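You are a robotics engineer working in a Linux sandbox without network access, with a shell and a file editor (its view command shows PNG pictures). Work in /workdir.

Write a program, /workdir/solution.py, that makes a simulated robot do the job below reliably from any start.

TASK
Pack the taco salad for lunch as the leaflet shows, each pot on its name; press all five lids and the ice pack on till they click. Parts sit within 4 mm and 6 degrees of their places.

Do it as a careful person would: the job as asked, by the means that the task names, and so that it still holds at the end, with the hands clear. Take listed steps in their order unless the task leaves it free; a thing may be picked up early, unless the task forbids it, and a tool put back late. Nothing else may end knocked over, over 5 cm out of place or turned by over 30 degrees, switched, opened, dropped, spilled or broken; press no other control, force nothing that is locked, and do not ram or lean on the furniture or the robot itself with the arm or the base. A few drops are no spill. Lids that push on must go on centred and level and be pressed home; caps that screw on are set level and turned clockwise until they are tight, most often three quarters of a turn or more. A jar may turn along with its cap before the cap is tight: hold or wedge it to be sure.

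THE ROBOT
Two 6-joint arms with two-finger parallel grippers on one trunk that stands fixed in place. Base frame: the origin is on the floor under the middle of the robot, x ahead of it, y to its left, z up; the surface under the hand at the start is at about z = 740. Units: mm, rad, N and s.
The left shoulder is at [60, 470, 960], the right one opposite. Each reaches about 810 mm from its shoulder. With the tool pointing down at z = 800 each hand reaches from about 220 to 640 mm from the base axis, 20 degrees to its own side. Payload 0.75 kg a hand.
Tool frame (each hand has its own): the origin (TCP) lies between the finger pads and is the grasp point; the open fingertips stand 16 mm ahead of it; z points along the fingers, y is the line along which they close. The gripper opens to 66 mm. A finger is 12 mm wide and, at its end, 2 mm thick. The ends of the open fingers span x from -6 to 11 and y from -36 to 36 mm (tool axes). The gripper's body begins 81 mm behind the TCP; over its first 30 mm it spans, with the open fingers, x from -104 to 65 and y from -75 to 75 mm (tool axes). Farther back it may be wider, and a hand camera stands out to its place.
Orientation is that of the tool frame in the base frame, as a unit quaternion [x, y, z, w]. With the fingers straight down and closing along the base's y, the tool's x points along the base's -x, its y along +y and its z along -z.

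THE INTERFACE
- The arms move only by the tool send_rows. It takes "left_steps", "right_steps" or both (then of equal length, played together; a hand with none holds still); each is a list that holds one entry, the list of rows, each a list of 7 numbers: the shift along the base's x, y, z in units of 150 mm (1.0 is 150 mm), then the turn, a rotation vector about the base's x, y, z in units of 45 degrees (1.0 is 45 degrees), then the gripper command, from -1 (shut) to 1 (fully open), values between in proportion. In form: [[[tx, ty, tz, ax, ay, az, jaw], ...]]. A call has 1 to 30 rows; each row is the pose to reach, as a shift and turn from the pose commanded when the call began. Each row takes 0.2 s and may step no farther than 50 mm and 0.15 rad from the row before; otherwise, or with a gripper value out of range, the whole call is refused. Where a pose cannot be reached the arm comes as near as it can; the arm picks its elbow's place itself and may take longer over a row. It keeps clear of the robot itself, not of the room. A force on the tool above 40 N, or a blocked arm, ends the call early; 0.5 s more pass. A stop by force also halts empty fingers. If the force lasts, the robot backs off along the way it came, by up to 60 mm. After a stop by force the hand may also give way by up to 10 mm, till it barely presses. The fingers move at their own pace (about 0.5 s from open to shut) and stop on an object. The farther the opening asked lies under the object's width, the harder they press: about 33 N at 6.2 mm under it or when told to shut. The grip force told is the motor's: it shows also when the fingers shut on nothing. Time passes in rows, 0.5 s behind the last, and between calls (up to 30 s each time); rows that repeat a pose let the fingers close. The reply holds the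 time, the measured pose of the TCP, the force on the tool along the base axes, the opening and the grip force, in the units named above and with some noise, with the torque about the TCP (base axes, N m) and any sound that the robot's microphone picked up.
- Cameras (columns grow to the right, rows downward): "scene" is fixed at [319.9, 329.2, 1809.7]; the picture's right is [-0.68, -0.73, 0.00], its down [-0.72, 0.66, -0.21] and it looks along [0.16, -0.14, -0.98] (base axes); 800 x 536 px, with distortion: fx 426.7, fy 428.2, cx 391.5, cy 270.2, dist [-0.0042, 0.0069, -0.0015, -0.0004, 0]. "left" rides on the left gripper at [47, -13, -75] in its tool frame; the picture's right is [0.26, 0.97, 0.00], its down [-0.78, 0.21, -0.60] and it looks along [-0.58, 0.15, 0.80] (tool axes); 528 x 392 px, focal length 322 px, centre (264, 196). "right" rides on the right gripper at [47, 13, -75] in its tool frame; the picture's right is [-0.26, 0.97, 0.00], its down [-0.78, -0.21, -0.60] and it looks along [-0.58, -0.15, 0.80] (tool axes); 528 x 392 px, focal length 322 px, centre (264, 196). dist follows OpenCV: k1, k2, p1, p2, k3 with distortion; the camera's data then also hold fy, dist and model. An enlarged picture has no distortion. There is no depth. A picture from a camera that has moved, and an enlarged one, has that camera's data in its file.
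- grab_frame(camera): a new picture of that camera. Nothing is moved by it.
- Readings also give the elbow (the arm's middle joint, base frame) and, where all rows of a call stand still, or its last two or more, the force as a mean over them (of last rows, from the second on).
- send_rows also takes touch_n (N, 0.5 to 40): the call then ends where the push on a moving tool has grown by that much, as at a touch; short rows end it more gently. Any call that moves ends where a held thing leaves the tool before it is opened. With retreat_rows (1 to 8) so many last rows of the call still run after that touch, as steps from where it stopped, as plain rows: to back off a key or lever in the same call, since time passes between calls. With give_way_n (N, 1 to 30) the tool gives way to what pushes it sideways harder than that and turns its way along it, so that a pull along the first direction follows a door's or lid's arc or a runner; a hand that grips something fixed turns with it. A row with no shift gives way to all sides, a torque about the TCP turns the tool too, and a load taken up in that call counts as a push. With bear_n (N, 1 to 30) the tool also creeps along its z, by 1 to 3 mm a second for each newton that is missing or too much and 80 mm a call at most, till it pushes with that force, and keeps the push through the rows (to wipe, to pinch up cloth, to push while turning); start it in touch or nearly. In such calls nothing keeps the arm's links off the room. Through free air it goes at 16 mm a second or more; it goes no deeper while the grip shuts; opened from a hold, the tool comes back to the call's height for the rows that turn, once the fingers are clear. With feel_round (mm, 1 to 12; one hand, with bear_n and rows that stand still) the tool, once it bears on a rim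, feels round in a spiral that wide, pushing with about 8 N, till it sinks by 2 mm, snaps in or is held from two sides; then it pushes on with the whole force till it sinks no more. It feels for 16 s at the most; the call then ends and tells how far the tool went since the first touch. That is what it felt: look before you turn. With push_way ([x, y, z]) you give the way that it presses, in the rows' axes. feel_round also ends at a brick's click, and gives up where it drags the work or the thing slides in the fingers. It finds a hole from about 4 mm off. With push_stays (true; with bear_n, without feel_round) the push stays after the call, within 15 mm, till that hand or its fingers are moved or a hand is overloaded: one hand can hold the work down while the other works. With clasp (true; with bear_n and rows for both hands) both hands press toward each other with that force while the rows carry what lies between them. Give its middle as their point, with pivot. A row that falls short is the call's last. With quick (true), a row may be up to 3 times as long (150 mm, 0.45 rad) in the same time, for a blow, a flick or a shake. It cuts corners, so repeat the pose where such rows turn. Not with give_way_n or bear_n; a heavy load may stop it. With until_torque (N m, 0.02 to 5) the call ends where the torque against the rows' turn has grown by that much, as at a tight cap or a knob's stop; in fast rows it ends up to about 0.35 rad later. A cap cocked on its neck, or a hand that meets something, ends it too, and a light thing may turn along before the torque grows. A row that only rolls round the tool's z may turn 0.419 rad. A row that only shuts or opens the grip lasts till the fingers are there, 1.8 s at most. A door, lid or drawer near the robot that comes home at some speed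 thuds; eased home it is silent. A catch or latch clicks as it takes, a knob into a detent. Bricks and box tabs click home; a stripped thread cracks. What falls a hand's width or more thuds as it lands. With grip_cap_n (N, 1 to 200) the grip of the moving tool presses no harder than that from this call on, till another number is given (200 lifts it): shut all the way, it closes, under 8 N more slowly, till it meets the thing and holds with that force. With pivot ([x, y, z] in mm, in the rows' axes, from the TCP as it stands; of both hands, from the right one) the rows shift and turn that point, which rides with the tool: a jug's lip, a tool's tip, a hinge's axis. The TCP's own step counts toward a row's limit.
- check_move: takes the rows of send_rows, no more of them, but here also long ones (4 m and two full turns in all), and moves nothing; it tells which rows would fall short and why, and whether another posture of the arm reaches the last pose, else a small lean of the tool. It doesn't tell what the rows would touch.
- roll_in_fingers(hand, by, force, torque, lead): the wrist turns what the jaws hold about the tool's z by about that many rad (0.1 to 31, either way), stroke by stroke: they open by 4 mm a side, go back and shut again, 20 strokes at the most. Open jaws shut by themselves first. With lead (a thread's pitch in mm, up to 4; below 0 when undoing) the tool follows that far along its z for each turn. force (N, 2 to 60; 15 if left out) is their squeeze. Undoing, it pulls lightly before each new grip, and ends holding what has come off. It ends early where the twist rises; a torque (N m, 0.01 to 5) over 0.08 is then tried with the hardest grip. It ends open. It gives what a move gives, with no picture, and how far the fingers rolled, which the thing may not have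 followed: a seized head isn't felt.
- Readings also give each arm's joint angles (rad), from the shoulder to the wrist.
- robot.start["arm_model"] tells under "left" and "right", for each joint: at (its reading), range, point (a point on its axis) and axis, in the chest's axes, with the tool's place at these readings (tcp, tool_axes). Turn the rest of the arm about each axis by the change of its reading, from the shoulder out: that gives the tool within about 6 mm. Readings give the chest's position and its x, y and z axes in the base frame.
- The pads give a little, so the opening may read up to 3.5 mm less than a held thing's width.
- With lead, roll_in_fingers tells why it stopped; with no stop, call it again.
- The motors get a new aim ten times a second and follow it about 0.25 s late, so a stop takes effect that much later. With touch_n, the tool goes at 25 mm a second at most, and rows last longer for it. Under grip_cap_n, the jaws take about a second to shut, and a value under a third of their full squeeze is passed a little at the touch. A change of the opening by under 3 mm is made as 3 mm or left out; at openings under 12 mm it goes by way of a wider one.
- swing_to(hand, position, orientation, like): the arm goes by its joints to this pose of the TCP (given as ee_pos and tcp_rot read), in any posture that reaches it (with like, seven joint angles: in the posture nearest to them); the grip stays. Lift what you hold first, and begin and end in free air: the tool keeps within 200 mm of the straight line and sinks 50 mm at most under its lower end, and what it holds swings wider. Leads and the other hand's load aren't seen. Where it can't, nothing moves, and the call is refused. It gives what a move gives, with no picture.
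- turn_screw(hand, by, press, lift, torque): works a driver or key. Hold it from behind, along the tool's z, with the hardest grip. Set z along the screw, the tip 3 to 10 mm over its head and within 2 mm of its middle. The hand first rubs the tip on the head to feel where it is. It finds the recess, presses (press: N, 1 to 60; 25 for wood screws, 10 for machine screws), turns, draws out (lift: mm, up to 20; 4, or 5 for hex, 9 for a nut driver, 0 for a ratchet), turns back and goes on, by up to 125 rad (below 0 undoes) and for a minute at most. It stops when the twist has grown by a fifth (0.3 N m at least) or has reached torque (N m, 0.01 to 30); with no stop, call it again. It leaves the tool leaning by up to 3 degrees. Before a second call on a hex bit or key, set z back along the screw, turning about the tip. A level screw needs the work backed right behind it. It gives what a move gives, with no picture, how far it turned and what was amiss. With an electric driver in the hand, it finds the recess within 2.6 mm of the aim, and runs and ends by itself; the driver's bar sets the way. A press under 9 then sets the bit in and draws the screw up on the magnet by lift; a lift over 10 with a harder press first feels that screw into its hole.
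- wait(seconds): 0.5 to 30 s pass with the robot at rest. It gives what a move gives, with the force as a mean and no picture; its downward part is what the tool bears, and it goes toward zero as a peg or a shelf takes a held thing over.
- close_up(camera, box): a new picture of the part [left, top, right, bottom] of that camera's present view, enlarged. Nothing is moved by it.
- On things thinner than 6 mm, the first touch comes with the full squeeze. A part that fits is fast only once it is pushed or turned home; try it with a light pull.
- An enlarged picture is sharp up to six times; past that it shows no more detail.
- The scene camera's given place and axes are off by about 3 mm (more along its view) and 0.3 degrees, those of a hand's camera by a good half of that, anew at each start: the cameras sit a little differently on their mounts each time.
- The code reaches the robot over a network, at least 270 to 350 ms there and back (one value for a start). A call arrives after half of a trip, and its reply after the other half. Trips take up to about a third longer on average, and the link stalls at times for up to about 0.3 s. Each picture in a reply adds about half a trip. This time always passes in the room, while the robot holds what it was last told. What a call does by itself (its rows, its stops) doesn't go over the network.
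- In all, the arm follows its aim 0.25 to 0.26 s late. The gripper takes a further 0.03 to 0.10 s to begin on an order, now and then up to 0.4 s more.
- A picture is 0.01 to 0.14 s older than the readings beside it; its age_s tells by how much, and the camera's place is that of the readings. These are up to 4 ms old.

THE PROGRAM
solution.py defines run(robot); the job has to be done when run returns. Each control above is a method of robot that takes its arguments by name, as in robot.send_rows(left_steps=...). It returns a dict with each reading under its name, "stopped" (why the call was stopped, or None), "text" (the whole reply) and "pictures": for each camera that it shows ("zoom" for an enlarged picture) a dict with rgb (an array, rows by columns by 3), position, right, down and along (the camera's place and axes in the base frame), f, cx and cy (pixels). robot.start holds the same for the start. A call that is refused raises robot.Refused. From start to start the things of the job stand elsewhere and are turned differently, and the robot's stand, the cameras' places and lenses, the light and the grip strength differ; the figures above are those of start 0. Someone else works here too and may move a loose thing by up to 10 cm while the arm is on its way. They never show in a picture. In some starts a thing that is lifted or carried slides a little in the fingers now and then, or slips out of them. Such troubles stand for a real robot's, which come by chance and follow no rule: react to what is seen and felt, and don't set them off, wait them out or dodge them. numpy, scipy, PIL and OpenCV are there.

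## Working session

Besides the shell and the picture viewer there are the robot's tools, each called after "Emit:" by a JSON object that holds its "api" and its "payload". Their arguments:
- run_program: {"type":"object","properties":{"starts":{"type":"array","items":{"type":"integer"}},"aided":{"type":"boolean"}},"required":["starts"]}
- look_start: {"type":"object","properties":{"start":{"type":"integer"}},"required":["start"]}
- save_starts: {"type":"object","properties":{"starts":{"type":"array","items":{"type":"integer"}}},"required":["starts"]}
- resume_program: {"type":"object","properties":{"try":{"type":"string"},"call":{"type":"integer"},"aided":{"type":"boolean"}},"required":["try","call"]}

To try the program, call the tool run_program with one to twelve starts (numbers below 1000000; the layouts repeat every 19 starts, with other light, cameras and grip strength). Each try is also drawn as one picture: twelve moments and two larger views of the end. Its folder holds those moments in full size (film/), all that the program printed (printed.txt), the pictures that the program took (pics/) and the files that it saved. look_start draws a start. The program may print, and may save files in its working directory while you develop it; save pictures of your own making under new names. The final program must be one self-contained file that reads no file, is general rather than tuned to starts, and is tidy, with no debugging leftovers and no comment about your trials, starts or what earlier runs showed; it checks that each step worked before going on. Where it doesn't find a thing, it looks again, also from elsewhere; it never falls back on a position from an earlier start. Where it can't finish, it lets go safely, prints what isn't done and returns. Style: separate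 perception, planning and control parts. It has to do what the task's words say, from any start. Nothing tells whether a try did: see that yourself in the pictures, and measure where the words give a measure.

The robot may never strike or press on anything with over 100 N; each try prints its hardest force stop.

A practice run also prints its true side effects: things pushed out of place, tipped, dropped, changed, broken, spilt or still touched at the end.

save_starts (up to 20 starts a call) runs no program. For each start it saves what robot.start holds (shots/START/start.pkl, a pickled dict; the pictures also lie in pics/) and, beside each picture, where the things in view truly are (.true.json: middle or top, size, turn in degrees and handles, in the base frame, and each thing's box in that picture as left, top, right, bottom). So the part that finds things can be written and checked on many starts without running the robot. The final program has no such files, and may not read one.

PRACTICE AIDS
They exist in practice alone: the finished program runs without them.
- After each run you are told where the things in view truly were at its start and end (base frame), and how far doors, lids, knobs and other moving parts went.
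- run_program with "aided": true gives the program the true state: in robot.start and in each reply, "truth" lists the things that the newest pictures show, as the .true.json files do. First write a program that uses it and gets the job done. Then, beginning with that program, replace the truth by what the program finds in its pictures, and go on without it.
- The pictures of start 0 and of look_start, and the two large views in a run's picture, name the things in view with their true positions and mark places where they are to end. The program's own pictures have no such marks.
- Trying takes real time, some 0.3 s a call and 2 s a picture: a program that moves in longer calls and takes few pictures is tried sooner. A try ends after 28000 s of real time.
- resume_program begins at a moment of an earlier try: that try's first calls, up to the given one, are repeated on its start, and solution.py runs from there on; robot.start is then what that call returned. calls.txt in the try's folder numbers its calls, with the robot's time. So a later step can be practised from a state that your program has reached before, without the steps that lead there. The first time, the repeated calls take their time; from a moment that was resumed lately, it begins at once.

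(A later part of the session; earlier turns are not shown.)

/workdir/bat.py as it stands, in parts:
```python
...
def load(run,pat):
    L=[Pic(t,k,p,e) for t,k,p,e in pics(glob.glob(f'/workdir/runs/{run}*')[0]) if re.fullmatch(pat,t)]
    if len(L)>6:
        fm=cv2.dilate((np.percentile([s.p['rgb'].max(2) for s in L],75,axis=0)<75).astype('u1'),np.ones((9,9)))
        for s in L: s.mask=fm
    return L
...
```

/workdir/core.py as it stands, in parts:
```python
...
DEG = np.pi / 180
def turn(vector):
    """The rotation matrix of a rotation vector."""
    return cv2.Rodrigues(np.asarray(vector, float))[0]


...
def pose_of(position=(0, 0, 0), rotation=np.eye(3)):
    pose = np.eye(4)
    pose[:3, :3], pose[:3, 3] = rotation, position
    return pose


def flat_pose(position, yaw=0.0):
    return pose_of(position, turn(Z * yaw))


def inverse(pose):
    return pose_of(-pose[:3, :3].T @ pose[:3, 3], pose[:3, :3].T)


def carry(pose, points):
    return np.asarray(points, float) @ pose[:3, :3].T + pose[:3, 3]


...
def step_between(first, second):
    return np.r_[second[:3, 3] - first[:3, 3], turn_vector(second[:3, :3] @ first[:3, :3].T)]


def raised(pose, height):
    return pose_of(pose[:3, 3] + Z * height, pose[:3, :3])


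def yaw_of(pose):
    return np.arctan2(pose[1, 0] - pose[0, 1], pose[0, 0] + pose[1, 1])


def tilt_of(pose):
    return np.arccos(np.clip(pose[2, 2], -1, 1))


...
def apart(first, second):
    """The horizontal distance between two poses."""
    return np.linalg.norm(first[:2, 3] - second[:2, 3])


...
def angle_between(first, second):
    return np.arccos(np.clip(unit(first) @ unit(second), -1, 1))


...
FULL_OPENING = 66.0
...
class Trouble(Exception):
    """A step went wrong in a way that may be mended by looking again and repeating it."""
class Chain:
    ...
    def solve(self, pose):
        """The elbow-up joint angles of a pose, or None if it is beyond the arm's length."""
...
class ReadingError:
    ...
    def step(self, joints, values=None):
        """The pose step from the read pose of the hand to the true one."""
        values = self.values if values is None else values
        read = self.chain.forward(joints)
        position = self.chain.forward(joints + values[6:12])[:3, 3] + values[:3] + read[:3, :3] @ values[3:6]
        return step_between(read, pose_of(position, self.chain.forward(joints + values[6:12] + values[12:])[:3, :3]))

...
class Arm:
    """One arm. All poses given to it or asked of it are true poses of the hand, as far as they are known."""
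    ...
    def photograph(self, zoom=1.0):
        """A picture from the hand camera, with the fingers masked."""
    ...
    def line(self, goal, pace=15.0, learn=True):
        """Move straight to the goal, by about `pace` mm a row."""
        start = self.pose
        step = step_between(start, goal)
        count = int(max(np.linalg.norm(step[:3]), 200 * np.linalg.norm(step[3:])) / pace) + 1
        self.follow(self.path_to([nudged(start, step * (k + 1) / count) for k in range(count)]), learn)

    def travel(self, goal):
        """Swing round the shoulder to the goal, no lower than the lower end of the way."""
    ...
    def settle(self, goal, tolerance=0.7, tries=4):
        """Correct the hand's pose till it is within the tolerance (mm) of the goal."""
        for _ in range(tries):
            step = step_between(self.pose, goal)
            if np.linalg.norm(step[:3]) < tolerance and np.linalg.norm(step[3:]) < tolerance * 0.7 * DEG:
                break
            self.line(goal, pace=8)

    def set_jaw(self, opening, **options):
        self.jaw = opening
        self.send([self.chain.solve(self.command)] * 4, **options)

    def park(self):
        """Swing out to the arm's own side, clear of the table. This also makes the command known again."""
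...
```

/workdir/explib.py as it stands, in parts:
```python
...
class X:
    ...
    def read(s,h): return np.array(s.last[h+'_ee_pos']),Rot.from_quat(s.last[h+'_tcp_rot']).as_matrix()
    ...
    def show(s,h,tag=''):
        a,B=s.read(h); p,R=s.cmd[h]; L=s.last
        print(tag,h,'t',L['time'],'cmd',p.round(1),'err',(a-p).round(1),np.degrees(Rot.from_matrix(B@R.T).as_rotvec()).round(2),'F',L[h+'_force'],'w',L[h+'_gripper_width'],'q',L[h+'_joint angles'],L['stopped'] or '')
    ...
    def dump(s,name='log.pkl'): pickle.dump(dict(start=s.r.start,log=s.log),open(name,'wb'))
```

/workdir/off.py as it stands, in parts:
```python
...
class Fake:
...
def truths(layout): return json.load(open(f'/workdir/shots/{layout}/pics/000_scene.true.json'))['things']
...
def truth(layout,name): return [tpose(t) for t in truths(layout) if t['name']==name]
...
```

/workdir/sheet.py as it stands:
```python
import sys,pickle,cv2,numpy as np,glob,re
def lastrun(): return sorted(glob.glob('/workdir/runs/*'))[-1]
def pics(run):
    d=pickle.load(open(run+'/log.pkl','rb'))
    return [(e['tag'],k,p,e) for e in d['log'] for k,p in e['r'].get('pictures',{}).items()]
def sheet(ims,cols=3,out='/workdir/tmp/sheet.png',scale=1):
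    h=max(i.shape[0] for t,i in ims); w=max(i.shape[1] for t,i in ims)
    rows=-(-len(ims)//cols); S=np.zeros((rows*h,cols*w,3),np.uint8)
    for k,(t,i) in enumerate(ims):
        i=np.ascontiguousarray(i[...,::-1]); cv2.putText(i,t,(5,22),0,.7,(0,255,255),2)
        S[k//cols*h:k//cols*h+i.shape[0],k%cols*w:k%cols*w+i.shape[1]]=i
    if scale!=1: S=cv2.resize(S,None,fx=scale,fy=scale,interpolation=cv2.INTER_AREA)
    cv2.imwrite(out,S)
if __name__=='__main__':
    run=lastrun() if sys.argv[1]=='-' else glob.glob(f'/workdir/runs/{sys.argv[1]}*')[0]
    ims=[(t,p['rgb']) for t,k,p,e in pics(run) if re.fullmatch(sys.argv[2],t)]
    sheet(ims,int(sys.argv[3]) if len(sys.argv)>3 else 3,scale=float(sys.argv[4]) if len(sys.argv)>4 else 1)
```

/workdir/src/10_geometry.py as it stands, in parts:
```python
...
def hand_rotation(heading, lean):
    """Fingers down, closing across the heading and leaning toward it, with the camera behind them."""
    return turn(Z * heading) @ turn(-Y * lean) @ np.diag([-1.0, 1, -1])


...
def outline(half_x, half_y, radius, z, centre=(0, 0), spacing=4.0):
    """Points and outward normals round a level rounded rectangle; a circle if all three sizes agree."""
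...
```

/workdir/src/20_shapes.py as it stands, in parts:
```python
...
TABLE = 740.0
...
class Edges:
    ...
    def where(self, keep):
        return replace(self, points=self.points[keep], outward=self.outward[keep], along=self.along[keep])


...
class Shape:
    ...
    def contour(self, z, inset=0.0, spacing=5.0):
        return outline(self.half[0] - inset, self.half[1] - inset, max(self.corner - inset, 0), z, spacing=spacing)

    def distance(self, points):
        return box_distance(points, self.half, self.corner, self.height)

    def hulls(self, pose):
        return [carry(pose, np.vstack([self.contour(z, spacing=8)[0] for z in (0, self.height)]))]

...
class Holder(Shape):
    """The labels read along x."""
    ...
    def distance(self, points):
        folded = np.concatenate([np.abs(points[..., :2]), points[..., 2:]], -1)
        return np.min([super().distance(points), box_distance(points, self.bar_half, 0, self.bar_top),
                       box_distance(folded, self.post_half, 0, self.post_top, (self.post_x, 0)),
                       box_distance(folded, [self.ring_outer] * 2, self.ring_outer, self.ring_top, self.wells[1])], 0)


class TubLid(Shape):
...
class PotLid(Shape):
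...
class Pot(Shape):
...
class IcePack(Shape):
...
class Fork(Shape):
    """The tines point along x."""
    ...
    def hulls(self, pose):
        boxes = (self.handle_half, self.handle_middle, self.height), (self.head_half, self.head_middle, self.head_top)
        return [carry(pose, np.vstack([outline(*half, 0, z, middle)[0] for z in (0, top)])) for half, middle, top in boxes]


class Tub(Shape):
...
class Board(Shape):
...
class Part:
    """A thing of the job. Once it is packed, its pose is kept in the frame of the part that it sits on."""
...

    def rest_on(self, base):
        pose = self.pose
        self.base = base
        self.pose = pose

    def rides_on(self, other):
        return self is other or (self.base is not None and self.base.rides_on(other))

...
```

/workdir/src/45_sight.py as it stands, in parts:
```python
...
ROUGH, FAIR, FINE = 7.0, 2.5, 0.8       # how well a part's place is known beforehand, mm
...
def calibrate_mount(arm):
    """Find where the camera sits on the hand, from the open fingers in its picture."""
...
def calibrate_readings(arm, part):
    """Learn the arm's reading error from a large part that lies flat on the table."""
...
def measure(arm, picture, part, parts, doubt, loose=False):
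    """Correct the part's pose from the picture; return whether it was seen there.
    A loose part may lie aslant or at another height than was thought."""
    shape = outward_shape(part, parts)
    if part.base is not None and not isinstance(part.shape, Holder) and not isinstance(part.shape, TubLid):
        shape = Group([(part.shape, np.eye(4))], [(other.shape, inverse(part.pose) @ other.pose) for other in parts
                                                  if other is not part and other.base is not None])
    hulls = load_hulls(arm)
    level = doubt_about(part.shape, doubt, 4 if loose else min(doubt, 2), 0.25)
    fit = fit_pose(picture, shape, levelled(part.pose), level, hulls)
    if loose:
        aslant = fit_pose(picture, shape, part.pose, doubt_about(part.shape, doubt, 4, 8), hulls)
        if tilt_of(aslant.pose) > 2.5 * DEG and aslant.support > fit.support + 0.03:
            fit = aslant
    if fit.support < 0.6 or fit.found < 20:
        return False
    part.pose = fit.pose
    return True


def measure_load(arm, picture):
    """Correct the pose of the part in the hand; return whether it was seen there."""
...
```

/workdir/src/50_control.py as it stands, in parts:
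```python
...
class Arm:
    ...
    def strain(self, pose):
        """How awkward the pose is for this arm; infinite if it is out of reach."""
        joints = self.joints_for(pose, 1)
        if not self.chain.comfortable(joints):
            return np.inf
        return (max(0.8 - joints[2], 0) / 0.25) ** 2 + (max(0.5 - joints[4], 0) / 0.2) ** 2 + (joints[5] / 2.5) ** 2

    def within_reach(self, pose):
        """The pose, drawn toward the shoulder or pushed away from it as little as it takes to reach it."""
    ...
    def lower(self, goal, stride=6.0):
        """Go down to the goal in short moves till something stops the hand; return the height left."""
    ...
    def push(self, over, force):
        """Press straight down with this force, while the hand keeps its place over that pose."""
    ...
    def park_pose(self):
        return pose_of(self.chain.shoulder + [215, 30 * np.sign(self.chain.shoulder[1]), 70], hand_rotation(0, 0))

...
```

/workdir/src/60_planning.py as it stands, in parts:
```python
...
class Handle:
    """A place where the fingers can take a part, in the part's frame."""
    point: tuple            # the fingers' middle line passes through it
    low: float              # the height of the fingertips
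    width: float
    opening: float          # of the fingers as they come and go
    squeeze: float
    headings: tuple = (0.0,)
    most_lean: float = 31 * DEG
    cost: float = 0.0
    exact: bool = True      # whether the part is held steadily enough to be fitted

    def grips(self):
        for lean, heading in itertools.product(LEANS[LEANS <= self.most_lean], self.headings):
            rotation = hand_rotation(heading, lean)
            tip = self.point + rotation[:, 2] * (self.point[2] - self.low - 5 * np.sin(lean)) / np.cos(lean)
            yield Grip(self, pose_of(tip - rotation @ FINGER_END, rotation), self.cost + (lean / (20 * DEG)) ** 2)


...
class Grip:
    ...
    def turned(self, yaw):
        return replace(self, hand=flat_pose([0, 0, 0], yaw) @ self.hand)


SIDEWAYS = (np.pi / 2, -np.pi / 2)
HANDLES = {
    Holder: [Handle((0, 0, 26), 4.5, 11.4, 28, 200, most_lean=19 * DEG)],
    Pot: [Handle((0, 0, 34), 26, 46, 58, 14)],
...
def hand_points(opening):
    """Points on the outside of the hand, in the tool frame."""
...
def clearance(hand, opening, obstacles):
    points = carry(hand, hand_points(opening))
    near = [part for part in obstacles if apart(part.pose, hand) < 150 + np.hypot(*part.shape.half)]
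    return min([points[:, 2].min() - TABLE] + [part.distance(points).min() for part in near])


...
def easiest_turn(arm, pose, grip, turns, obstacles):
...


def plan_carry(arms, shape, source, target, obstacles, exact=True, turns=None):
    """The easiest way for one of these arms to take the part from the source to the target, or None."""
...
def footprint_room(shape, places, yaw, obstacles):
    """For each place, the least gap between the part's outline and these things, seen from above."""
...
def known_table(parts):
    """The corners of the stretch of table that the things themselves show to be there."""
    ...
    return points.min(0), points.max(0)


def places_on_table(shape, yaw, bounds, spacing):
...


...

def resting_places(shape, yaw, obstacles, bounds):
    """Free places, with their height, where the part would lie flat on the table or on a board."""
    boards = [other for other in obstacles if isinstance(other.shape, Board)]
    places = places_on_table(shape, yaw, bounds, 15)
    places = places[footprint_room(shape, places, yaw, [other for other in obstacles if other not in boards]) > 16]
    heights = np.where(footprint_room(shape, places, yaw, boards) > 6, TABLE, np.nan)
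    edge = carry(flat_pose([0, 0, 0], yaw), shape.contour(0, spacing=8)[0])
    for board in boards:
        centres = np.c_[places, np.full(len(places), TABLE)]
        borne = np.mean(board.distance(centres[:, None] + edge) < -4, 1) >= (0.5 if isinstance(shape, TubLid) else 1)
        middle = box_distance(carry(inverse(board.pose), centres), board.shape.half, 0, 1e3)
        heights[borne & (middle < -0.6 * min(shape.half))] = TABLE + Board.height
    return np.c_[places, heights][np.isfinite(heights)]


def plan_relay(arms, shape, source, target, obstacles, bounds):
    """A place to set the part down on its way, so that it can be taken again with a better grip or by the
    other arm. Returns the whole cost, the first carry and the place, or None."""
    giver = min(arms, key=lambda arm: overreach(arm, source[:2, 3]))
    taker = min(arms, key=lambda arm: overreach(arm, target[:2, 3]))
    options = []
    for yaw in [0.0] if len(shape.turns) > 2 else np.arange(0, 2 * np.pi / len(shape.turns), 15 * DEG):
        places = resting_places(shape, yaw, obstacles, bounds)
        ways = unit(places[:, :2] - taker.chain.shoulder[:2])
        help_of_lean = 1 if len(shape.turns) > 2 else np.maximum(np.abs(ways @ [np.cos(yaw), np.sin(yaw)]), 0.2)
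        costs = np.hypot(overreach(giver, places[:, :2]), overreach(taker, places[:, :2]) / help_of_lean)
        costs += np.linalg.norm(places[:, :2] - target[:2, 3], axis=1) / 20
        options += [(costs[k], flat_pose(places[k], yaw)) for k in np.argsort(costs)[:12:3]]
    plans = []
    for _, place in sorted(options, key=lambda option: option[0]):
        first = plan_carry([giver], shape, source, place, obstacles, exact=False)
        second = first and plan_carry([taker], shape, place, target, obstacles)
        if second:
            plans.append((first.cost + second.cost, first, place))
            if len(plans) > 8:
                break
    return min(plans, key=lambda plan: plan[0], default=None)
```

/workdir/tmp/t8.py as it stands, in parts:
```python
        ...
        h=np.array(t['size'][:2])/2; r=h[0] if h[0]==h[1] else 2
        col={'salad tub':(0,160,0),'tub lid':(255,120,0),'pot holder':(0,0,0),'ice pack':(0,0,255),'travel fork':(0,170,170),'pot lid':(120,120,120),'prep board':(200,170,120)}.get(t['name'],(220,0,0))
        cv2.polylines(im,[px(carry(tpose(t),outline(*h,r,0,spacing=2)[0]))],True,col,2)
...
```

```bash
cd /workdir && python3 - <<'EOF'
s=open('src/20_shapes.py').read()
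s=s.replace('''    def rest_on(self, base):''','''    def move_with_base(self, pose):
        if self.base is None:
            self.local = pose
        else:
            self.base.move_with_base(pose @ inverse(self.local))

    def rest_on(self, base):''')
open('src/20_shapes.py','w').write(s)
s=open('src/45_sight.py').read()
s=s.replace('''    part.pose = fit.pose
    return True
''','''    if loose:
        part.pose = fit.pose
    else:
        part.move_with_base(fit.pose)
    return True
''')
open('src/45_sight.py','w').write(s)
EOF
cat > src/70_job.py <<'EOF'


# =====================================================================================================
# The job
# =====================================================================================================

PRESS_FORCES = (6, 11, 16, 21, 26, 30)


@dataclass
class Seat:
    """Where a part belongs on its base."""
    part: Part
    base: Part
    offset: tuple           # in the base's frame
    entry: float            # how far above its seat the part first meets the base
    landmark: Part          # what is measured to find the seat
    snaps: bool = False
    hidden: bool = False    # whether the part in the hand hides the landmark

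    @property
    def pose(self):
        return self.base.pose @ pose_of(self.offset)


class Job:
    def __init__(self, robot):
        self.robot = robot
        self.arms = [Arm(robot, side) for side in ('left', 'right')]
        self.tub, self.holder = Part('tub', Tub()), Part('holder', Holder())
        self.pots = {name: Part(f'{name} pot', Pot()) for name in ('mince', 'beans', 'tomato', 'cheese')}
        self.lids = [Part('pot lid', PotLid()) for _ in self.pots]
        self.fork, self.tub_lid, self.ice = Part('fork', Fork()), Part('tub lid', TubLid()), Part('ice pack', IcePack())
        self.boards = [Part('grey board', Board((145.0, 85.0))), Part('wooden board', Board((110.0, 80.0)))]
        self.bounds = None

    @property
    def parts(self):
        """All that lies on the table at a known place."""
        parts = [self.tub, self.holder, *self.pots.values(), *self.lids, self.fork, self.tub_lid, self.ice, *self.boards]
        return [part for part in parts if part.local is not None and all(part is not arm.load for arm in self.arms)]

    def others(self, part):
        return [other for other in self.parts if not other.rides_on(part)]

    # ---- getting about

    def headroom(self, arm, hand):
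        """How far the hand, with its load, is above the height at which it may travel."""
        tops = [part.pose[2, 3] + part.shape.height for part in self.parts]
        points = [carry(hand, hand_points(arm.opening))] + ([] if arm.load is None else arm.load.shape.hulls(hand @ arm.held))
        return np.vstack(points)[:, 2].min() - max(tops + [TABLE + Tub.height]) - 25

    def aloft(self, arm, hand):
        return arm.within_reach(raised(hand, max(-self.headroom(arm, hand), 0)))

    def rise(self, arm):
        height = -self.headroom(arm, arm.pose)
        if height > 8:
            if height > 45:
                arm.line(arm.within_reach(raised(arm.pose, 40)), free=False)
            arm.line(self.aloft(arm, arm.pose), pace=20)

    def withdraw(self, arm):
        if not arm.parked:
            self.rise(arm)
            arm.travel(arm.park_pose())
            arm.park()

    def fly(self, arm, goal):
        """Go up, over and down to the goal, with the other arm out of the way."""
        for other in self.arms:
            if other is not arm:
                self.withdraw(other)
        self.rise(arm)
        over = self.aloft(arm, goal)
        arm.travel(over)
        if np.linalg.norm(over[:3, 3] - goal[:3, 3]) > 3:
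            arm.line(goal)

    def vantage(self, arm, hand, back=25.0, distance=60.0):
        """A pose from which the camera sees what the hand will meet at this one."""
        pose = hand @ pose_of([back, 0, -distance])
        pose = pose @ pose_of([0, 0, -max(-self.headroom(arm, pose), 0) / -hand[2, 2]])
        return arm.within_reach(pose)

    # ---- looking

    def survey(self):
        raise NotImplementedError

    def calibrate(self, arm, part):
        """Look at a large flat part from several sides to learn how the camera and the hand truly stand."""
        bearing = np.arctan2(*(part.pose[:3, 3] - arm.chain.shoulder)[1::-1])
        mounted, views = False, 0
        for swivel in np.array([0, 55, -55, 25, -25]) * DEG:
            hand = pose_of(part.pose[:3, 3], hand_rotation(bearing + swivel, 0)) @ pose_of([70, 0, -160])
            self.fly(arm, arm.within_reach(self.aloft(arm, raised(hand, 10))))
            mounted = mounted or calibrate_mount(arm)
            views += calibrate_readings(arm, part)
            if mounted and views >= 3:
                return
        raise Trouble(f'the {arm.side} camera does not see the {part.name}')

    def look(self, arm, part, doubt, loose=False):
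        if not measure(arm, arm.photograph(), part, self.parts, doubt, loose):
            raise Trouble(f'the {part.name} is not where it was')

    def look_from_above(self, arm, part, hand, loose=False):
        back = 20 + 0.45 * part.shape.half[0]
        self.fly(arm, self.vantage(arm, hand, back, 2 * back))
        self.look(arm, part, ROUGH, loose)

    # ---- handling

    def grasp(self, arm, part, grip):
        """Look once more from close by, go down and close the fingers on the part."""
        handle, height = grip.handle, 15
        while clearance(raised(part.pose @ grip.hand, height), FULL_OPENING, self.parts) < 7:
            height += 3
        self.descend(arm, raised(part.pose @ grip.hand, height))
        measure(arm, arm.photograph(), part, self.parts, FAIR, loose=True) or self.look(arm, part, ROUGH, loose=True)
        arm.set_jaw(handle.opening)
        goal = part.pose @ grip.hand
        arm.settle(raised(goal, height - 3), 1.2)
        if arm.lower(goal, 10) > 3.5:
            raise Trouble(f'the fingers came down on something by the {part.name}')
        arm.settle(goal, 1.5, tries=1)
        arm.set_jaw(0, handle.squeeze)
        if not -4.5 < arm.opening - handle.width < 3:
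            raise Trouble(f'the fingers missed the {part.name}')

    def descend(self, arm, goal):
        """From a vantage, move across till over the goal and then down to it."""
        above = arm.within_reach(raised(goal, max(-self.headroom(arm, goal) - 12, 0)))
        arm.line(above)
        if np.linalg.norm(above[:3, 3] - goal[:3, 3]) > 1:
            arm.line(goal)

    def lift(self, arm, part):
        arm.load, arm.held = part, inverse(arm.pose) @ part.pose
        part.rest_on(None)
        arm.line(raised(arm.pose, 25), pace=8)
        self.check_load(arm, arm.photograph())

    def check_load(self, arm, picture):
        if not measure_load(arm, picture):
            raise Trouble(f'the {arm.load.name} is not seen in the hand')

    def release(self, arm, handle, base=None):
        part = arm.load
        if part is not None:
            part.pose = arm.pose @ arm.held
            part.rest_on(base)
        arm.load = arm.held = None
        arm.set_jaw(handle.opening)
        self.rise(arm)
        arm.set_jaw(FULL_OPENING)

    def draw_tub_near(self):
        """Pinch the tub's wall and slide it to where the arms can work in it."""
        tub, arm = self.tub, self.arms[0]
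        for _ in range(3):
            place = plan_tub_place(self.arms, tub, self.others(tub), self.bounds)
            plan = place is not None and plan_carry([arm], tub.shape, tub.pose, place, self.others(tub), turns=None)
            if not plan:
                return
            self.look_from_above(arm, tub, raised(pose_of(tub.pose[:3, 3], (tub.pose @ plan.grip.hand)[:3, :3]), Tub.height))
            self.grasp(arm, tub, plan.grip)
            grip = inverse(tub.pose) @ arm.pose
            arm.line(pose_of(np.r_[place[:2, 3], tub.pose[2, 3]], turn(Z * (yaw_of(place) - yaw_of(tub.pose))) @ tub.pose[:3, :3]) @ grip, pace=8, free=False)
            tub.pose = place
            self.release(arm, plan.grip.handle)
            self.look_from_above(arm, tub, raised(pose_of(tub.pose[:3, 3], arm.pose[:3, :3]), Tub.height))

    def choose(self, seat):
        """The next carry toward the seat, and the place where it ends if that is only a stop on the way."""
        part, obstacles = seat.part, self.others(seat.part)
        direct = plan_carry(self.arms, part.shape, part.pose, seat.pose, obstacles)
        if direct is None or direct.cost > RELAY_COST + 1:
            relay = plan_relay(self.arms, part.shape, part.pose, seat.pose, obstacles, self.bounds)
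            if relay and (direct is None or relay[0] + RELAY_COST < direct.cost):
                return relay[1:]
        if direct is None:
            raise Trouble(f'there is no way to carry the {part.name}')
        return direct, None

    def bring(self, seat):
        """Carry the part to its seat, by way of a stop on the table if need be."""
        part = seat.part
        for _ in range(6):
            plan, stop = self.choose(seat)
            arm, planned = plan.arm, part.pose
            if seat.hidden and stop is None:
                self.look_from_above(arm, seat.landmark, raised(seat.pose @ plan.grip.turned(plan.turn).hand, seat.entry))
            self.look_from_above(arm, part, part.pose @ plan.grip.hand, loose=True)
            if apart(part.pose, planned) > 12 or angle_between(part.pose[:3, 2], planned[:3, 2]) > 4 * DEG:
                continue
            self.grasp(arm, part, plan.grip)
            self.lift(arm, part)
            if stop is None:
                return self.fit(plan, seat)
            self.set_down(plan, stop)
        raise Trouble(f'the {part.name} does not get any nearer')

    def set_down(self, plan, place):
        arm = plan.arm
        place = place @ flat_pose([0, 0, 0], plan.turn)
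        self.fly(arm, raised(place @ inverse(arm.held), 15))
        self.check_load(arm, arm.photograph())
        arm.lower(raised(place @ inverse(arm.held), -3))
        self.release(arm, plan.grip.handle)

    def fit(self, plan, seat):
        """Set the part in the hand into its seat."""
        arm, part = plan.arm, seat.part

        def goal(height):
            return raised(seat.pose @ flat_pose([0, 0, 0], plan.turn) @ inverse(arm.held), height)

        def look(doubt):
            picture = arm.photograph()
            self.check_load(arm, picture)
            return seat.hidden or measure(arm, picture, seat.landmark, self.parts, doubt)

        self.fly(arm, self.aloft(arm, goal(seat.entry + 10)) if seat.hidden else self.vantage(arm, goal(0), 45))
        if not look(ROUGH):
            raise Trouble(f'the {seat.landmark.name} is not where it was')
        self.descend(arm, goal(seat.entry + 7))
        look(FINE)
        arm.settle(goal(seat.entry + 3), 0.5, arm.held[:3, 3])
        left = arm.lower(goal(-self.deeper)) - self.deeper
        print('LEFT', part.name, round(left, 2))
        arm.photograph()
        if seat.snaps:
            self.press(arm, goal(0))
        self.release(arm, plan.grip.handle, seat.base)
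        self.look_from_above(arm, seat.landmark, arm.pose)
        picture = arm.photograph()
        measure(arm, picture, part, self.parts, FAIR, loose=True)
        print('SEAT', part.name, fmt(step_between(seat.pose @ flat_pose([0, 0, 0], plan.turn), part.pose)))

    def press(self, arm, over):
        clicks = arm.clicks
        for force in PRESS_FORCES:
            arm.push(over, force)
            if arm.clicks > clicks:
                break
        arm.push(over, 1)
        return arm.clicks > clicks

    deeper = 8

    def run(self):
        for arm in self.arms:
            arm.park()
        self.survey()
        self.bounds = known_table(self.parts)
        self.calibrate(self.arms[1], self.tub_lid)
        self.calibrate(self.arms[0], self.holder)
        self.draw_tub_near()
        tub, holder = self.tub, self.holder
        self.bring(Seat(holder, tub, (0, 0, Tub.ledge), Tub.height - Tub.ledge, tub, hidden=True))
        for pot, well in zip(self.pots.values(), Holder.wells):
            self.bring(Seat(pot, holder, (*well, Holder.label_z), Holder.ring_top - Holder.label_z, holder))
        for pot, lid in zip(self.pots.values(), self.lids):
            self.bring(Seat(lid, pot, (0, 0, Pot.height - 9), 9, holder, snaps=True))
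        self.bring(Seat(self.fork, holder, (0, 0, Holder.cradle_floor), 16, holder))
        self.bring(Seat(self.tub_lid, tub, (0, 0, Tub.height - 9), 9, tub, snaps=True, hidden=True))
        self.bring(Seat(self.ice, self.tub_lid, (0, 0, TubLid.height), 10, self.tub_lid, snaps=True))
        for arm in self.arms:
            self.withdraw(arm)


def run(robot):
    Job(robot).run()
EOF
cat > dev.py <<'EOF'


# ---------------- development logging (not part of the final program)
import pickle, time, traceback, sys, os
np.set_printoptions(suppress=True, linewidth=220, precision=2, sign=' ')
def fmt(step): return np.r_[step[:3], step[3:] / DEG]
def pf(p): return f'[{p[0,3]:.1f} {p[1,3]:.1f} {p[2,3]:.1f} yaw {yaw_of(p)/DEG:.1f} tilt {tilt_of(p)/DEG:.1f}]'
class Rec:
    def __init__(s, robot): s.r, s.n, s.log, s.start, s.Refused, s.t, s.truth = robot, 0, [], robot.start, robot.Refused, 0, robot.start.get('truth')
    def __getattr__(s, name):
        def call(**kw):
            r = getattr(s.r, name)(**kw); s.n += 1; s.t = r.get('time', s.t); s.truth = r.get('truth') or s.truth
            extra = [l for l in r['text'].split('\n') if any(w in l.lower() for w in ('sound', 'heard', 'click', 'thud', 'stopped', 'reach'))]
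            if extra: print(f'   #{s.n} TEXT', ' | '.join(extra)[:300])
            return r
        return call
REC = None; FITS = []
_fit = fit_pose
def fit_pose(picture, shape, guess, spread, hulls=(), margin=1.5):
    f = _fit(picture, shape, guess, spread, hulls, margin)
    nm = type(shape).__name__ if not isinstance(shape, Group) else 'G' + type(shape.members[0][0]).__name__ + str(len(shape.members))
    if not hasattr(picture, 'tag'):
        picture.tag = REC.n; PICS[REC.n] = dict(jpg=cv2.imencode('.png', picture.rgb)[1], pose=picture.pose, f=picture.focal, c=picture.centre, blocked=cv2.imencode('.png', picture.blocked)[1])
    FITS.append((picture.tag, nm, pickle.dumps(to_plain(shape)), guess, spread, list(hulls), f.pose, f.found, f.sought))
    if not QUIET: print(f'   #{picture.tag} fit {nm} {f.found}/{f.sought}', fmt(step_between(guess, f.pose)))
    return f
def to_plain(shape):
    if isinstance(shape, Group): return ('Group', [(to_plain(s), p) for s, p in shape.members], [(to_plain(s), p) for s, p in shape.bystanders])
    return (type(shape).__name__, dict(vars(shape)))
PICS = {}; QUIET = False; MOVES = []
def traced(cls, name, show):
    f = getattr(cls, name)
    def g(self, *a, **k):
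        return show(f, self, *a, **k)
    setattr(cls, name, g)
def _line(f, s, goal, pace=15.0, free=True):
    f(s, goal, pace, free); e = step_between(goal, s.pose); MOVES.append((s.side, free, e))
    if not free or pace == 10: print(f'  #{REC.n} {s.side[0]} {"set" if free else "low"} z {s.pose[2,3]:.1f} err', fmt(e), 'F', s.force)
traced(Arm, 'line', _line)
def _push(f, s, over, force):
    f(s, over, force); print(f'  #{REC.n} {s.side[0]} push {force} off', fmt(step_between(over, s.pose)), 'F', s.force, 'w', s.opening, 'dq', (s.chain.solve(s.command) - s.joints).round(3) * 1000)
traced(Arm, 'push', _push)
def _jaw(f, s, opening, squeeze=200):
    n = REC.n; f(s, opening, squeeze)
    if REC.n > n and opening == 0: print(f'  #{REC.n} {s.side[0]} shut -> {s.opening}')
traced(Arm, 'set_jaw', _jaw)
def _choose(f, s, seat):
    t = time.process_time(); plan, stop = f(s, seat); h = seat.part.pose @ plan.grip.hand
    print(f'#{REC.n} t {REC.t:.0f} PLAN {seat.part.name} {pf(seat.part.pose)} {plan.arm.side} cost {plan.cost:.1f} lean {np.arccos(-plan.grip.hand[2,2])/DEG:.0f} pt {plan.grip.handle.point} head {np.arctan2(-h[1,0],-h[0,0])/DEG:.0f} stop {stop is not None and pf(stop)} cpu {time.process_time()-t:.1f}')
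    return plan, stop
traced(Job, 'choose', _choose)
_tp = plan_tub_place
def plan_tub_place(arms, tub, obstacles, bounds):
    p = _tp(arms, tub, obstacles, bounds); print(f'#{REC.n} TUB {pf(tub.pose)} ->', p is not None and pf(p)); return p
_scan = scan_table
def scan_table(robot, scale=0.8):
    v = _scan(robot, scale); pickle.dump(dict(png=cv2.imencode('.png', v.rgb)[1], blocked=cv2.imencode('.png', v.blocked)[1], pose=v.pose, f=v.focal, c=v.centre), open(f'scan{REC.n:04d}.pkl', 'wb')); return v
def dev_run(robot, body):
    global REC
    REC = Rec(robot); t0 = time.time(); job = Job(REC)
    try: body(job)
    except Exception: traceback.print_exc(file=sys.stdout)
    print('calls', REC.n, 'sim', REC.t, 'real', round(time.time() - t0))
    for a in job.arms: print(a.side, 'friction', a.friction.state.T * 1000)
    pickle.dump(dict(pics=PICS, fits=FITS, moves=MOVES), open('log.pkl', 'wb'))
def run(robot): dev_run(robot, Job.run)
def truth_survey(job):
    scan_table(job.robot); T = job.robot.truth; T = T['things'] if isinstance(T, dict) else T
    tp = lambda t: flat_pose([*t['centre'][:2], t['centre'][2] - t['size'][2] / 2], t['yaw'] * DEG)
    get = lambda n: [tp(t) for t in T if t['name'] == n]
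    for p, n in ((job.tub, 'salad tub'), (job.holder, 'pot holder'), (job.fork, 'travel fork'), (job.tub_lid, 'tub lid'), (job.ice, 'ice pack')): p.pose = get(n)[0]
    for k, p in job.pots.items(): p.pose = get(k.replace('beans', 'bean') + ' pot')[0]
    for p, q in zip(job.lids, sorted(get('pot lid'), key=lambda q: -q[1, 3])): p.pose = q
    for p, q in zip(job.boards, sorted(get('prep board'), key=lambda q: q[1, 3])): p.pose = q
EOF
cat > exp1.py <<'EOF'
import json
def survey(job):
    job.robot.truth = json.load(open('/workdir/shots/%d/pics/000_scene.true.json' % LAYOUT))
    _s = scan_table; T = job.robot.truth
    globals()['scan_table'] = lambda r: (_s(r), setattr(job.robot, 'truth', T)); truth_survey(job)
Job.survey = survey
LAYOUT = 16
EOF
cat > tmp/p1.py <<'EOF'
from off import *
import core
for lay in range(19):
    st=pickle.load(open(f'shots/{lay}/start.pkl','rb')); job=Job(Fake(st)); T=truths(lay)
    tp = lambda t: flat_pose([*t['centre'][:2], t['centre'][2] - t['size'][2] / 2], t['yaw'] * DEG); get = lambda n: [tp(t) for t in T if t['name'] == n]
    try:
        for p, n in ((job.tub, 'salad tub'), (job.holder, 'pot holder'), (job.fork, 'travel fork'), (job.tub_lid, 'tub lid'), (job.ice, 'ice pack')): p.pose = get(n)[0]
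    except IndexError: continue
    for k, p in job.pots.items(): p.pose = get(k.replace('beans', 'bean') + ' pot')[0]
    for p, q in zip(job.lids, sorted(get('pot lid'), key=lambda q: -q[1, 3])): p.pose = q
    for p, q in zip(job.boards, sorted(get('prep board'), key=lambda q: q[1, 3])): p.pose = q
    job.bounds=known_table(job.parts); tub,holder=job.tub,job.holder; t0=time.time()
    pl=plan_tub_place(job.arms,tub,job.others(tub),job.bounds); out=f'{lay:2d} {tub.pose[:2,3]}->'
    if pl is not None:
        c=plan_carry(job.arms[:1],tub.shape,tub.pose,pl,job.others(tub)); out+=f'{pl[:2,3].round()} {(yaw_of(pl)-yaw_of(tub.pose))/DEG:.0f} c{c.cost if c else -1:.1f} t{c.turn if c else 0:.0f}|'; tub.pose=pl
    seats=[Seat(holder, tub, (0, 0, Tub.ledge), 0, tub)]+[Seat(pot, holder, (*well, Holder.label_z),0, holder) for pot, well in zip(job.pots.values(), Holder.wells)]+[Seat(lid, pot, (0, 0, Pot.height - 9), 9, holder) for pot, lid in zip(job.pots.values(), job.lids) if lid.local is not None]+[Seat(job.fork, holder, (0, 0, 30), 16, holder),Seat(job.tub_lid, tub, (0, 0, Tub.height - 9), 9, tub),Seat(job.ice, job.tub_lid, (0, 0, TubLid.height), 10,tub)]
    for s in seats:
        out+=' '+s.part.name[:2]+':'
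        try:
          for k in range(3):
            plan,stop=job.choose(s); out+=f'{plan.arm.side[0].upper()}{np.arccos(-plan.grip.hand[2,2])/DEG:.0f}({plan.cost:.0f})'
            s.part.pose=(s.pose if stop is None else stop)@flat_pose([0,0,0],plan.turn)
            if stop is None: break
        except Trouble: out+='FAIL'; s.part.pose=s.pose
        s.part.rest_on(s.base)
    print(out,round(time.time()-t0),flush=True)
EOF
timeout 550 ./r tmp/p1.py
```

```text
 0 [ 625.  158.]->[ 537.  190.] 12 c0.3 t0| ho:FAIL mi:L0(1) be:L6(0) to:L6(1) ch:L18(1) po:L30(4) po:L24(3) po:R12(3)L0(2) po:R12(3)L18(2) fo:L6(3) tu:FAIL ic:R18(1)L0(1) 12
 1 [ 641.  150.]->[ 463.  171.] -0 c0.5 t0| ho:FAIL mi:L6(0) be:L6(0) to:L6(0) ch:L6(0) po:L24(3) po:FAIL po:R30(7) po:FAIL fo:R0(4)L18(3) tu:FAIL ic:R0(0)L18(2) 12
 2 [ 503.   49.]->[ 359.   46.] 24 c0.1 t0| ho:L0(0) mi:L0(1) be:L6(0) to:L0(1) ch:L6(0) po:R24(3) po:R6(2) po:R12(2) po:R0(1) fo:R6(5) tu:R12(1) ic:R12(2) 6
 3 [ 568.   89.]->[ 463.  158.] 0 c0.2 t0| ho:FAIL mi:L6(0) be:L6(0) to:L6(0) ch:L6(1) po:L30(4) po:R30(6) po:R0(2)L0(2) po:R0(2)L0(2) fo:R6(4)L12(3) tu:FAIL ic:R0(0)L30(3) 17
 4 [ 478.   60.]->[ 345.   53.] 0 c0.1 t0| ho:L0(1) mi:L6(1) be:L6(0) to:L0(1) ch:L6(0) po:R24(3) po:R0(1) po:R18(2) po:R0(1) fo:R12(3) tu:R12(1) ic:R12(1) 5
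 5 [ 544.   46.]->[ 378.   41.] 0 c0.3 t0| ho:L6(1) mi:L6(1) be:L12(0) to:L6(1) ch:L6(0) po:R30(4) po:R6(2) po:R18(3) po:R0(1) fo:R12(3) tu:FAIL ic:R12(1) 6
 6 [ 532.   50.]->[ 375.   60.] -12 c0.2 t0| ho:L0(0) mi:L6(1) be:L6(0) to:L0(1) ch:L6(0) po:R30(4) po:R12(2) po:R24(4) po:R0(1) fo:R18(3) tu:R24(2) ic:R18(2) 5
 7 [494.  -9.]->[339.  -8.] 0 c0.3 t0| ho:L0(0) mi:L0(1) be:L18(1) to:L0(1) ch:L6(0) po:R12(2) po:R0(1) po:R6(1) po:R0(2) fo:R0(2) tu:R0(0) ic:R0(1) 6
 8 [ 574.   69.]->[ 425.   72.] 0 c0.3 t0| ho:L0(1) mi:L6(1) be:L6(0) to:L6(0) ch:L12(1) po:R30(5) po:FAIL po:R6(2) po:R18(3) fo:R6(7)L12(18) tu:FAIL ic:FAIL 16
 9 [ 538.  193.]->[ 462.  209.] 0 c0.0 t0| ho:L0(1) mi:L6(0) be:L0(1) to:L6(0) ch:L0(1) po:L0(1) po:L12(2) po:L30(4) po:R0(2)L0(1) fo:L0(2) tu:FAIL ic:L30(3) 8
10 [ 543.   34.]->[ 374.   53.] 0 c0.3 t0| ho:L0(1) mi:L6(0) be:L6(0) to:L6(0) ch:L6(0) po:R18(2) po:R30(4) po:R0(1) po:R12(2) fo:R18(4) tu:R24(2) ic:R24(3) 4
11 [ 554.    5.]->[ 408.   11.] 24 c0.7 t0| ho:L6(1) mi:L6(0) be:L6(0) to:L6(0) ch:L18(1) po:R12(2) po:R24(3) po:R0(1) po:R6(1) fo:R6(4) tu:R24(2) ic:R12(2) 6
12 [ 577.   45.]->[ 421.   90.] 12 c0.4 t0| ho:L12(1) mi:L6(1) be:L6(0) to:L6(0) ch:L6(0) po:R30(5) po:FAIL po:R12(2) po:R24(4) fo:L24(5) tu:FAIL ic:FAIL 9
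13 [ 589.   46.]->[ 407.   63.] 0 c1.0 t0| ho:L0(1) mi:L6(0) be:L6(0) to:L6(0) ch:L12(0) po:R18(2) po:FAIL po:R0(1) po:R18(3) fo:R24(5) tu:R30(3) ic:R30(5) 6
14 [ 529.   55.]->[ 391.   41.] -24 c0.3 t0| ho:L0(1) mi:L6(0) be:L6(0) to:L6(0) ch:L12(0) po:R18(2) po:R30(4) po:R0(1) po:R12(2) fo:R12(5) tu:FAIL ic:R18(2) 8
15 [501. -68.]->[350. -26.] 0 c1.5 t0| ho:L12(1) mi:L6(1) be:L18(2) to:L0(1) ch:L12(1) po:R12(2) po:R0(1) po:R0(1) po:R0(0) fo:R0(3) tu:R0(0) ic:R0(1) 5
16 [ 470.   52.]->[ 332.   50.] 0 c0.1 t0| ho:L0(0) mi:L6(1) be:L6(0) to:L0(1) ch:L6(0) po:R24(3) po:R0(1) po:R18(2) po:R0(1) fo:R6(2) tu:R6(0) ic:R6(1) 5
17 [ 571.   59.]->[ 400.   85.] 24 c0.3 t0| ho:L18(2) mi:L6(1) be:L6(0) to:L6(0) ch:L6(0) po:R24(4) po:R0(2)L6(2) po:R6(2) po:R24(3) fo:R0(3)L12(3) tu:FAIL ic:FAIL 17
18 [ 604.  149.]->[ 532.  161.] 12 c0.2 t0| ho:FAIL mi:L6(0) be:L18(1) to:L6(1) ch:L6(0) po:L30(10) po:R12(3)L18(2) po:R12(3)L0(2) po:R12(3)L6(2) fo:L6(8) tu:FAIL ic:R18(1)L0(1) 18
```

```bash
cd /workdir && python3 - <<'EOF'
s=open('src/60_planning.py').read()
s=s.replace("Holder: [Handle((0, 0, 26), 4.5, 11.4, 28, 200, most_lean=19 * DEG)],","""Holder: [Handle((0, 0, 26), 4.5, 11.4, 28, 200, most_lean=19 * DEG),
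             Handle((-22, 0, 26), 20.5, 6, 22, 200, SIDEWAYS, cost=1)],""")
s=s.replace("most_lean: float = 31 * DEG","most_lean: float = 37 * DEG")
s=s.replace("self.cost + (lean / (20 * DEG)) ** 2)","self.cost + (lean / (22 * DEG)) ** 2 + (lean / (28 * DEG)) ** 6)")
a=s.index("def resting_places"); b=s.index("def plan_relay")
s=s[:a]+'''def resting_places(shape, yaw, obstacles, bounds):
    """Free places, with their height, where the part would lie flat on the table or on a board."""
    boards = [other for other in obstacles if isinstance(other.shape, Board)]
    places = places_on_table(shape, yaw, bounds, max(shape.half[0] / 7, 7))
    found = [np.c_[places, np.full(len(places), TABLE)][footprint_room(shape, places, yaw, boards) > 5]]
    edge = carry(flat_pose([0, 0, 0], yaw), shape.contour(0, spacing=8)[0])
    extents = edge @ outline(1, 1, 1, 0, spacing=0.5)[1].T
    for board in boards:
        grid = itertools.product(*(np.arange(-half, half, max(shape.half[0] / 7, 7)) for half in board.shape.half), [0])
        places = carry(flat_pose([*board.pose[:2, 3], TABLE], yaw_of(board.pose)), list(grid))
        borne = board.distance(places[:, None] + edge) < -3
        steady = np.where(borne[..., None], extents, -np.inf).max(1).min(1) > 0.7 * min(shape.half)
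        found.append(places[steady & (borne.all(1) | isinstance(shape, TubLid))] + Z * Board.height)
    places = np.vstack(found)
    return places[footprint_room(shape, places[:, :2], yaw, [other for other in obstacles if other not in boards]) > 12]


'''+s[b:]
s=s.replace("for k in np.argsort(costs)[:12:3]]","for k in np.argsort(costs)[:60:5]]")
s=s.replace("key=lambda option: option[0]):\n        first","key=lambda option: option[0])[:120]:\n        first")
open('src/60_planning.py','w').write(s)
EOF
timeout 570 ./r tmp/p1.py
```

```text
 0 [ 625.  158.]->[ 537.  190.] 12 c0.3 t0| ho:L6(1) mi:L18(1) be:L6(1) to:L6(0) ch:L0(1) po:L30(5) po:L24(3) po:R6(3)L6(2) po:R6(3)L0(2) fo:L6(2) tu:FAIL ic:R18(1)L0(1) 18
 1 [ 641.  150.]->[ 463.  171.] -0 c0.5 t0| ho:L12(1) mi:L6(0) be:L6(0) to:L6(0) ch:L6(1) po:L24(3) po:R30(8) po:R12(3)L30(5) po:R12(3)L30(5) fo:L36(10) tu:R42(19)L30(4) ic:R0(0)L18(2) 22
 2 [ 503.   49.]->[ 359.   46.] 24 c0.1 t0| ho:L0(0) mi:L0(1) be:L6(0) to:L0(1) ch:L6(0) po:R24(3) po:R6(2) po:R12(2) po:R0(1) fo:R6(5) tu:R12(1) ic:R12(2) 5
 3 [ 568.   89.]->[ 463.  158.] 0 c0.2 t0| ho:L6(1) mi:L6(0) be:L6(0) to:L6(0) ch:L6(1) po:L30(5) po:R30(7) po:R0(2)L6(2) po:R0(2)L0(2) fo:R6(4)L18(3) tu:FAIL ic:R0(0)L30(4) 30
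 4 [ 478.   60.]->[ 345.   53.] 0 c0.1 t0| ho:L0(1) mi:L6(1) be:L6(0) to:L0(1) ch:L6(0) po:R24(4) po:R0(1) po:R18(2) po:R0(1) fo:R12(3) tu:R12(1) ic:R12(1) 5
 5 [ 544.   46.]->[ 378.   41.] 0 c0.3 t0| ho:L6(1) mi:L6(0) be:L12(0) to:L6(1) ch:L6(0) po:R24(4) po:R6(2) po:R18(3) po:R0(1) fo:R12(3) tu:FAIL ic:R12(1) 7
 6 [ 532.   50.]->[ 375.   60.] -12 c0.2 t0| ho:L0(0) mi:L6(0) be:L6(0) to:L0(1) ch:L6(0) po:R30(6) po:R12(2) po:R24(4) po:R0(1) fo:R18(3) tu:R24(2) ic:R18(2) 5
 7 [494.  -9.]->[339.  -8.] 0 c0.3 t0| ho:L0(0) mi:L6(1) be:L18(1) to:L0(1) ch:L6(0) po:R12(2) po:R0(1) po:R6(1) po:R0(2) fo:R0(2) tu:R0(0) ic:R0(1) 5
 8 [ 574.   69.]->[ 425.   72.] 0 c0.3 t0| ho:L0(1) mi:L6(1) be:L6(0) to:L6(0) ch:L12(0) po:R24(6) po:R0(2)L36(10) po:R6(2) po:R18(3) fo:R0(4)L30(7) tu:FAIL ic:R0(0)L30(4) 27
 9 [ 538.  193.]->[ 462.  209.] 0 c0.0 t0| ho:L0(1) mi:L6(0) be:L0(1) to:L6(0) ch:L0(1) po:L6(1) po:L12(2) po:L30(5) po:R0(2)L0(1) fo:L0(2) tu:R12(1)L0(0) ic:L30(4) 13
10 [ 543.   34.]->[ 374.   53.] 0 c0.2 t0| ho:L0(1) mi:L6(0) be:L6(0) to:L6(0) ch:L6(0) po:R18(2) po:R24(5) po:R0(1) po:R12(1) fo:R18(4) tu:R24(2) ic:R24(3) 4
11 [ 554.    5.]->[ 408.   11.] 24 c0.7 t0| ho:L6(1) mi:L6(0) be:L6(0) to:L6(0) ch:L18(1) po:R12(2) po:R24(3) po:R0(1) po:R6(1) fo:R6(4) tu:R24(2) ic:R12(2) 6
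12 [ 577.   45.]->[ 421.   90.] 12 c0.4 t0| ho:L12(1) mi:L6(1) be:L6(0) to:L6(0) ch:L6(0) po:R30(6) po:R0(2)L18(4) po:R12(2) po:R24(4) fo:L24(5) tu:FAIL ic:R0(1)L36(8) 21
13 [ 589.   46.]->[ 407.   63.] 0 c0.9 t0| ho:L0(1) mi:L6(0) be:L6(0) to:L6(0) ch:L12(0) po:R18(2) po:R36(9) po:R0(1) po:R18(3) fo:R24(6) tu:R24(4) ic:R24(5) 10
14 [ 529.   55.]->[ 391.   41.] -24 c0.3 t0| ho:L0(1) mi:L6(0) be:L6(0) to:L6(0) ch:L12(0) po:R18(2) po:R24(5) po:R0(1) po:R12(1) fo:R12(5) tu:FAIL ic:R18(2) 11
15 [501. -68.]->[350. -26.] 0 c1.5 t0| ho:L12(1) mi:L6(1) be:L18(1) to:L0(1) ch:L12(1) po:R12(1) po:R0(1) po:R6(1) po:R0(0) fo:R0(3) tu:R0(0) ic:R0(1) 4
16 [ 470.   52.]->[ 332.   50.] 0 c0.1 t0| ho:L0(0) mi:L6(1) be:L6(0) to:L0(1) ch:L6(0) po:R24(3) po:R0(1) po:R18(2) po:R0(1) fo:R6(2) tu:R6(0) ic:R6(1) 5
17 [ 571.   59.]->[ 400.   85.] 24 c0.3 t0| ho:L6(1) mi:L6(0) be:L6(0) to:L6(0) ch:L6(0) po:R24(3) po:R6(2) po:R0(2)L0(2) po:R24(4) fo:R0(3)L6(3) tu:FAIL ic:R0(0)L36(8) 27
18 [ 604.  149.]->[ 532.  161.] 12 c0.2 t0| ho:L12(1) mi:L6(0) be:L18(1) to:L6(1) ch:L6(0) po:R18(3)L0(2) po:R6(2)L24(3) po:R12(3)L0(2) po:R12(3)L6(2) fo:L6(8) tu:FAIL ic:R18(1)L0(1) 27
```

```bash
cd /workdir && ls tmp/*.py >/dev/null && cat > tmp/p2.py <<'EOF'
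from off import *
st=pickle.load(open('shots/0/start.pkl','rb')); job=Job(Fake(st)); arm=job.arms[1]; print(arm.chain.shoulder,arm.chain.limits.T, arm.chain.points)
for lay in (0,1,3,5,8,12,14,17,18):
    P=truth(lay,'tub lid')[0]; out=f'{lay} {P[:2,3]} yaw {yaw_of(P)/DEG:.0f} d {np.linalg.norm(P[:2,3]-[60,-470]):.0f}'
    for h in HANDLES[TubLid]:
        ok=[(round(np.arccos(-g.hand[2,2])/DEG),round(float(c),1)) for g in h.grips() for c,y in [easiest_turn(arm,P,g,TubLid.turns,[])] if c<np.inf]
        out+=f' | {ok[:2]}'
    print(out)
for l in (0,12,24,36):
    for z in(770,830,900): 
        d=max(d for d in range(500,780,2) if arm.strain(pose_of([60+d,-470,z],hand_rotation(0,l*DEG)))<np.inf); print(l,z,d,end='; ')
EOF
./r tmp/p2.py
```

```text
[  60.1 -469.9  960.2] [[-3.05 -1.82  0.03 -3.05 -1.83 -3.05]
 [ 3.05  1.22  3.11  3.05  2.2   3.05]] [[  60.1 -469.9  912.1]
 [  60.1 -469.9  960.2]
 [ 168.1 -321.8 1205.1]
 [ 285.8 -160.2 1200.4]
 [ 344.7  -79.4 1198.1]
 [ 343.4  -80.4 1093.3]]
0 [663. -68.] yaw -83 d 725 | [] | [] | []
1 [ 675. -105.] yaw -87 d 715 | [] | [] | [(42, 0.1)]
3 [ 706. -169.] yaw 7 d 713 | [] | [(36, 0.1), (42, 0.1)] | []
5 [ 615. -195.] yaw -90 d 619 | [] | [(18, 0.4), (24, 0.3)] | [(6, 0.0), (12, 0.0)]
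8 [ 618. -164.] yaw -92 d 636 | [] | [(30, 0.3), (36, 0.4)] | [(12, 0.0), (18, 0.1)]
12 [ 632. -301.] yaw 82 d 596 | [(12, 0.3), (18, 0.3)] | [(0, 0.4), (6, 0.3)] | [(0, 1.3), (0, 0.0)]
14 [ 643. -307.] yaw -58 d 605 | [] | [] | [(6, 0.0), (12, 0.0)]
17 [ 635. -283.] yaw -172 d 605 | [(12, 0.0), (18, 0.0)] | [(0, 0.0), (6, 0.0)] | [(0, 0.3), (0, 0.5)]
18 [ 658. -107.] yaw -89 d 700 | [] | [] | [(36, 0.1), (42, 0.2)]
0 770 584; 0 830 594; 0 900 584; 12 770 624; 12 830 634; 12 900 628; 24 770 660; 24 830 674; 24 900 670; 36 770 690; 36 830 706; 36 900 710; 
```

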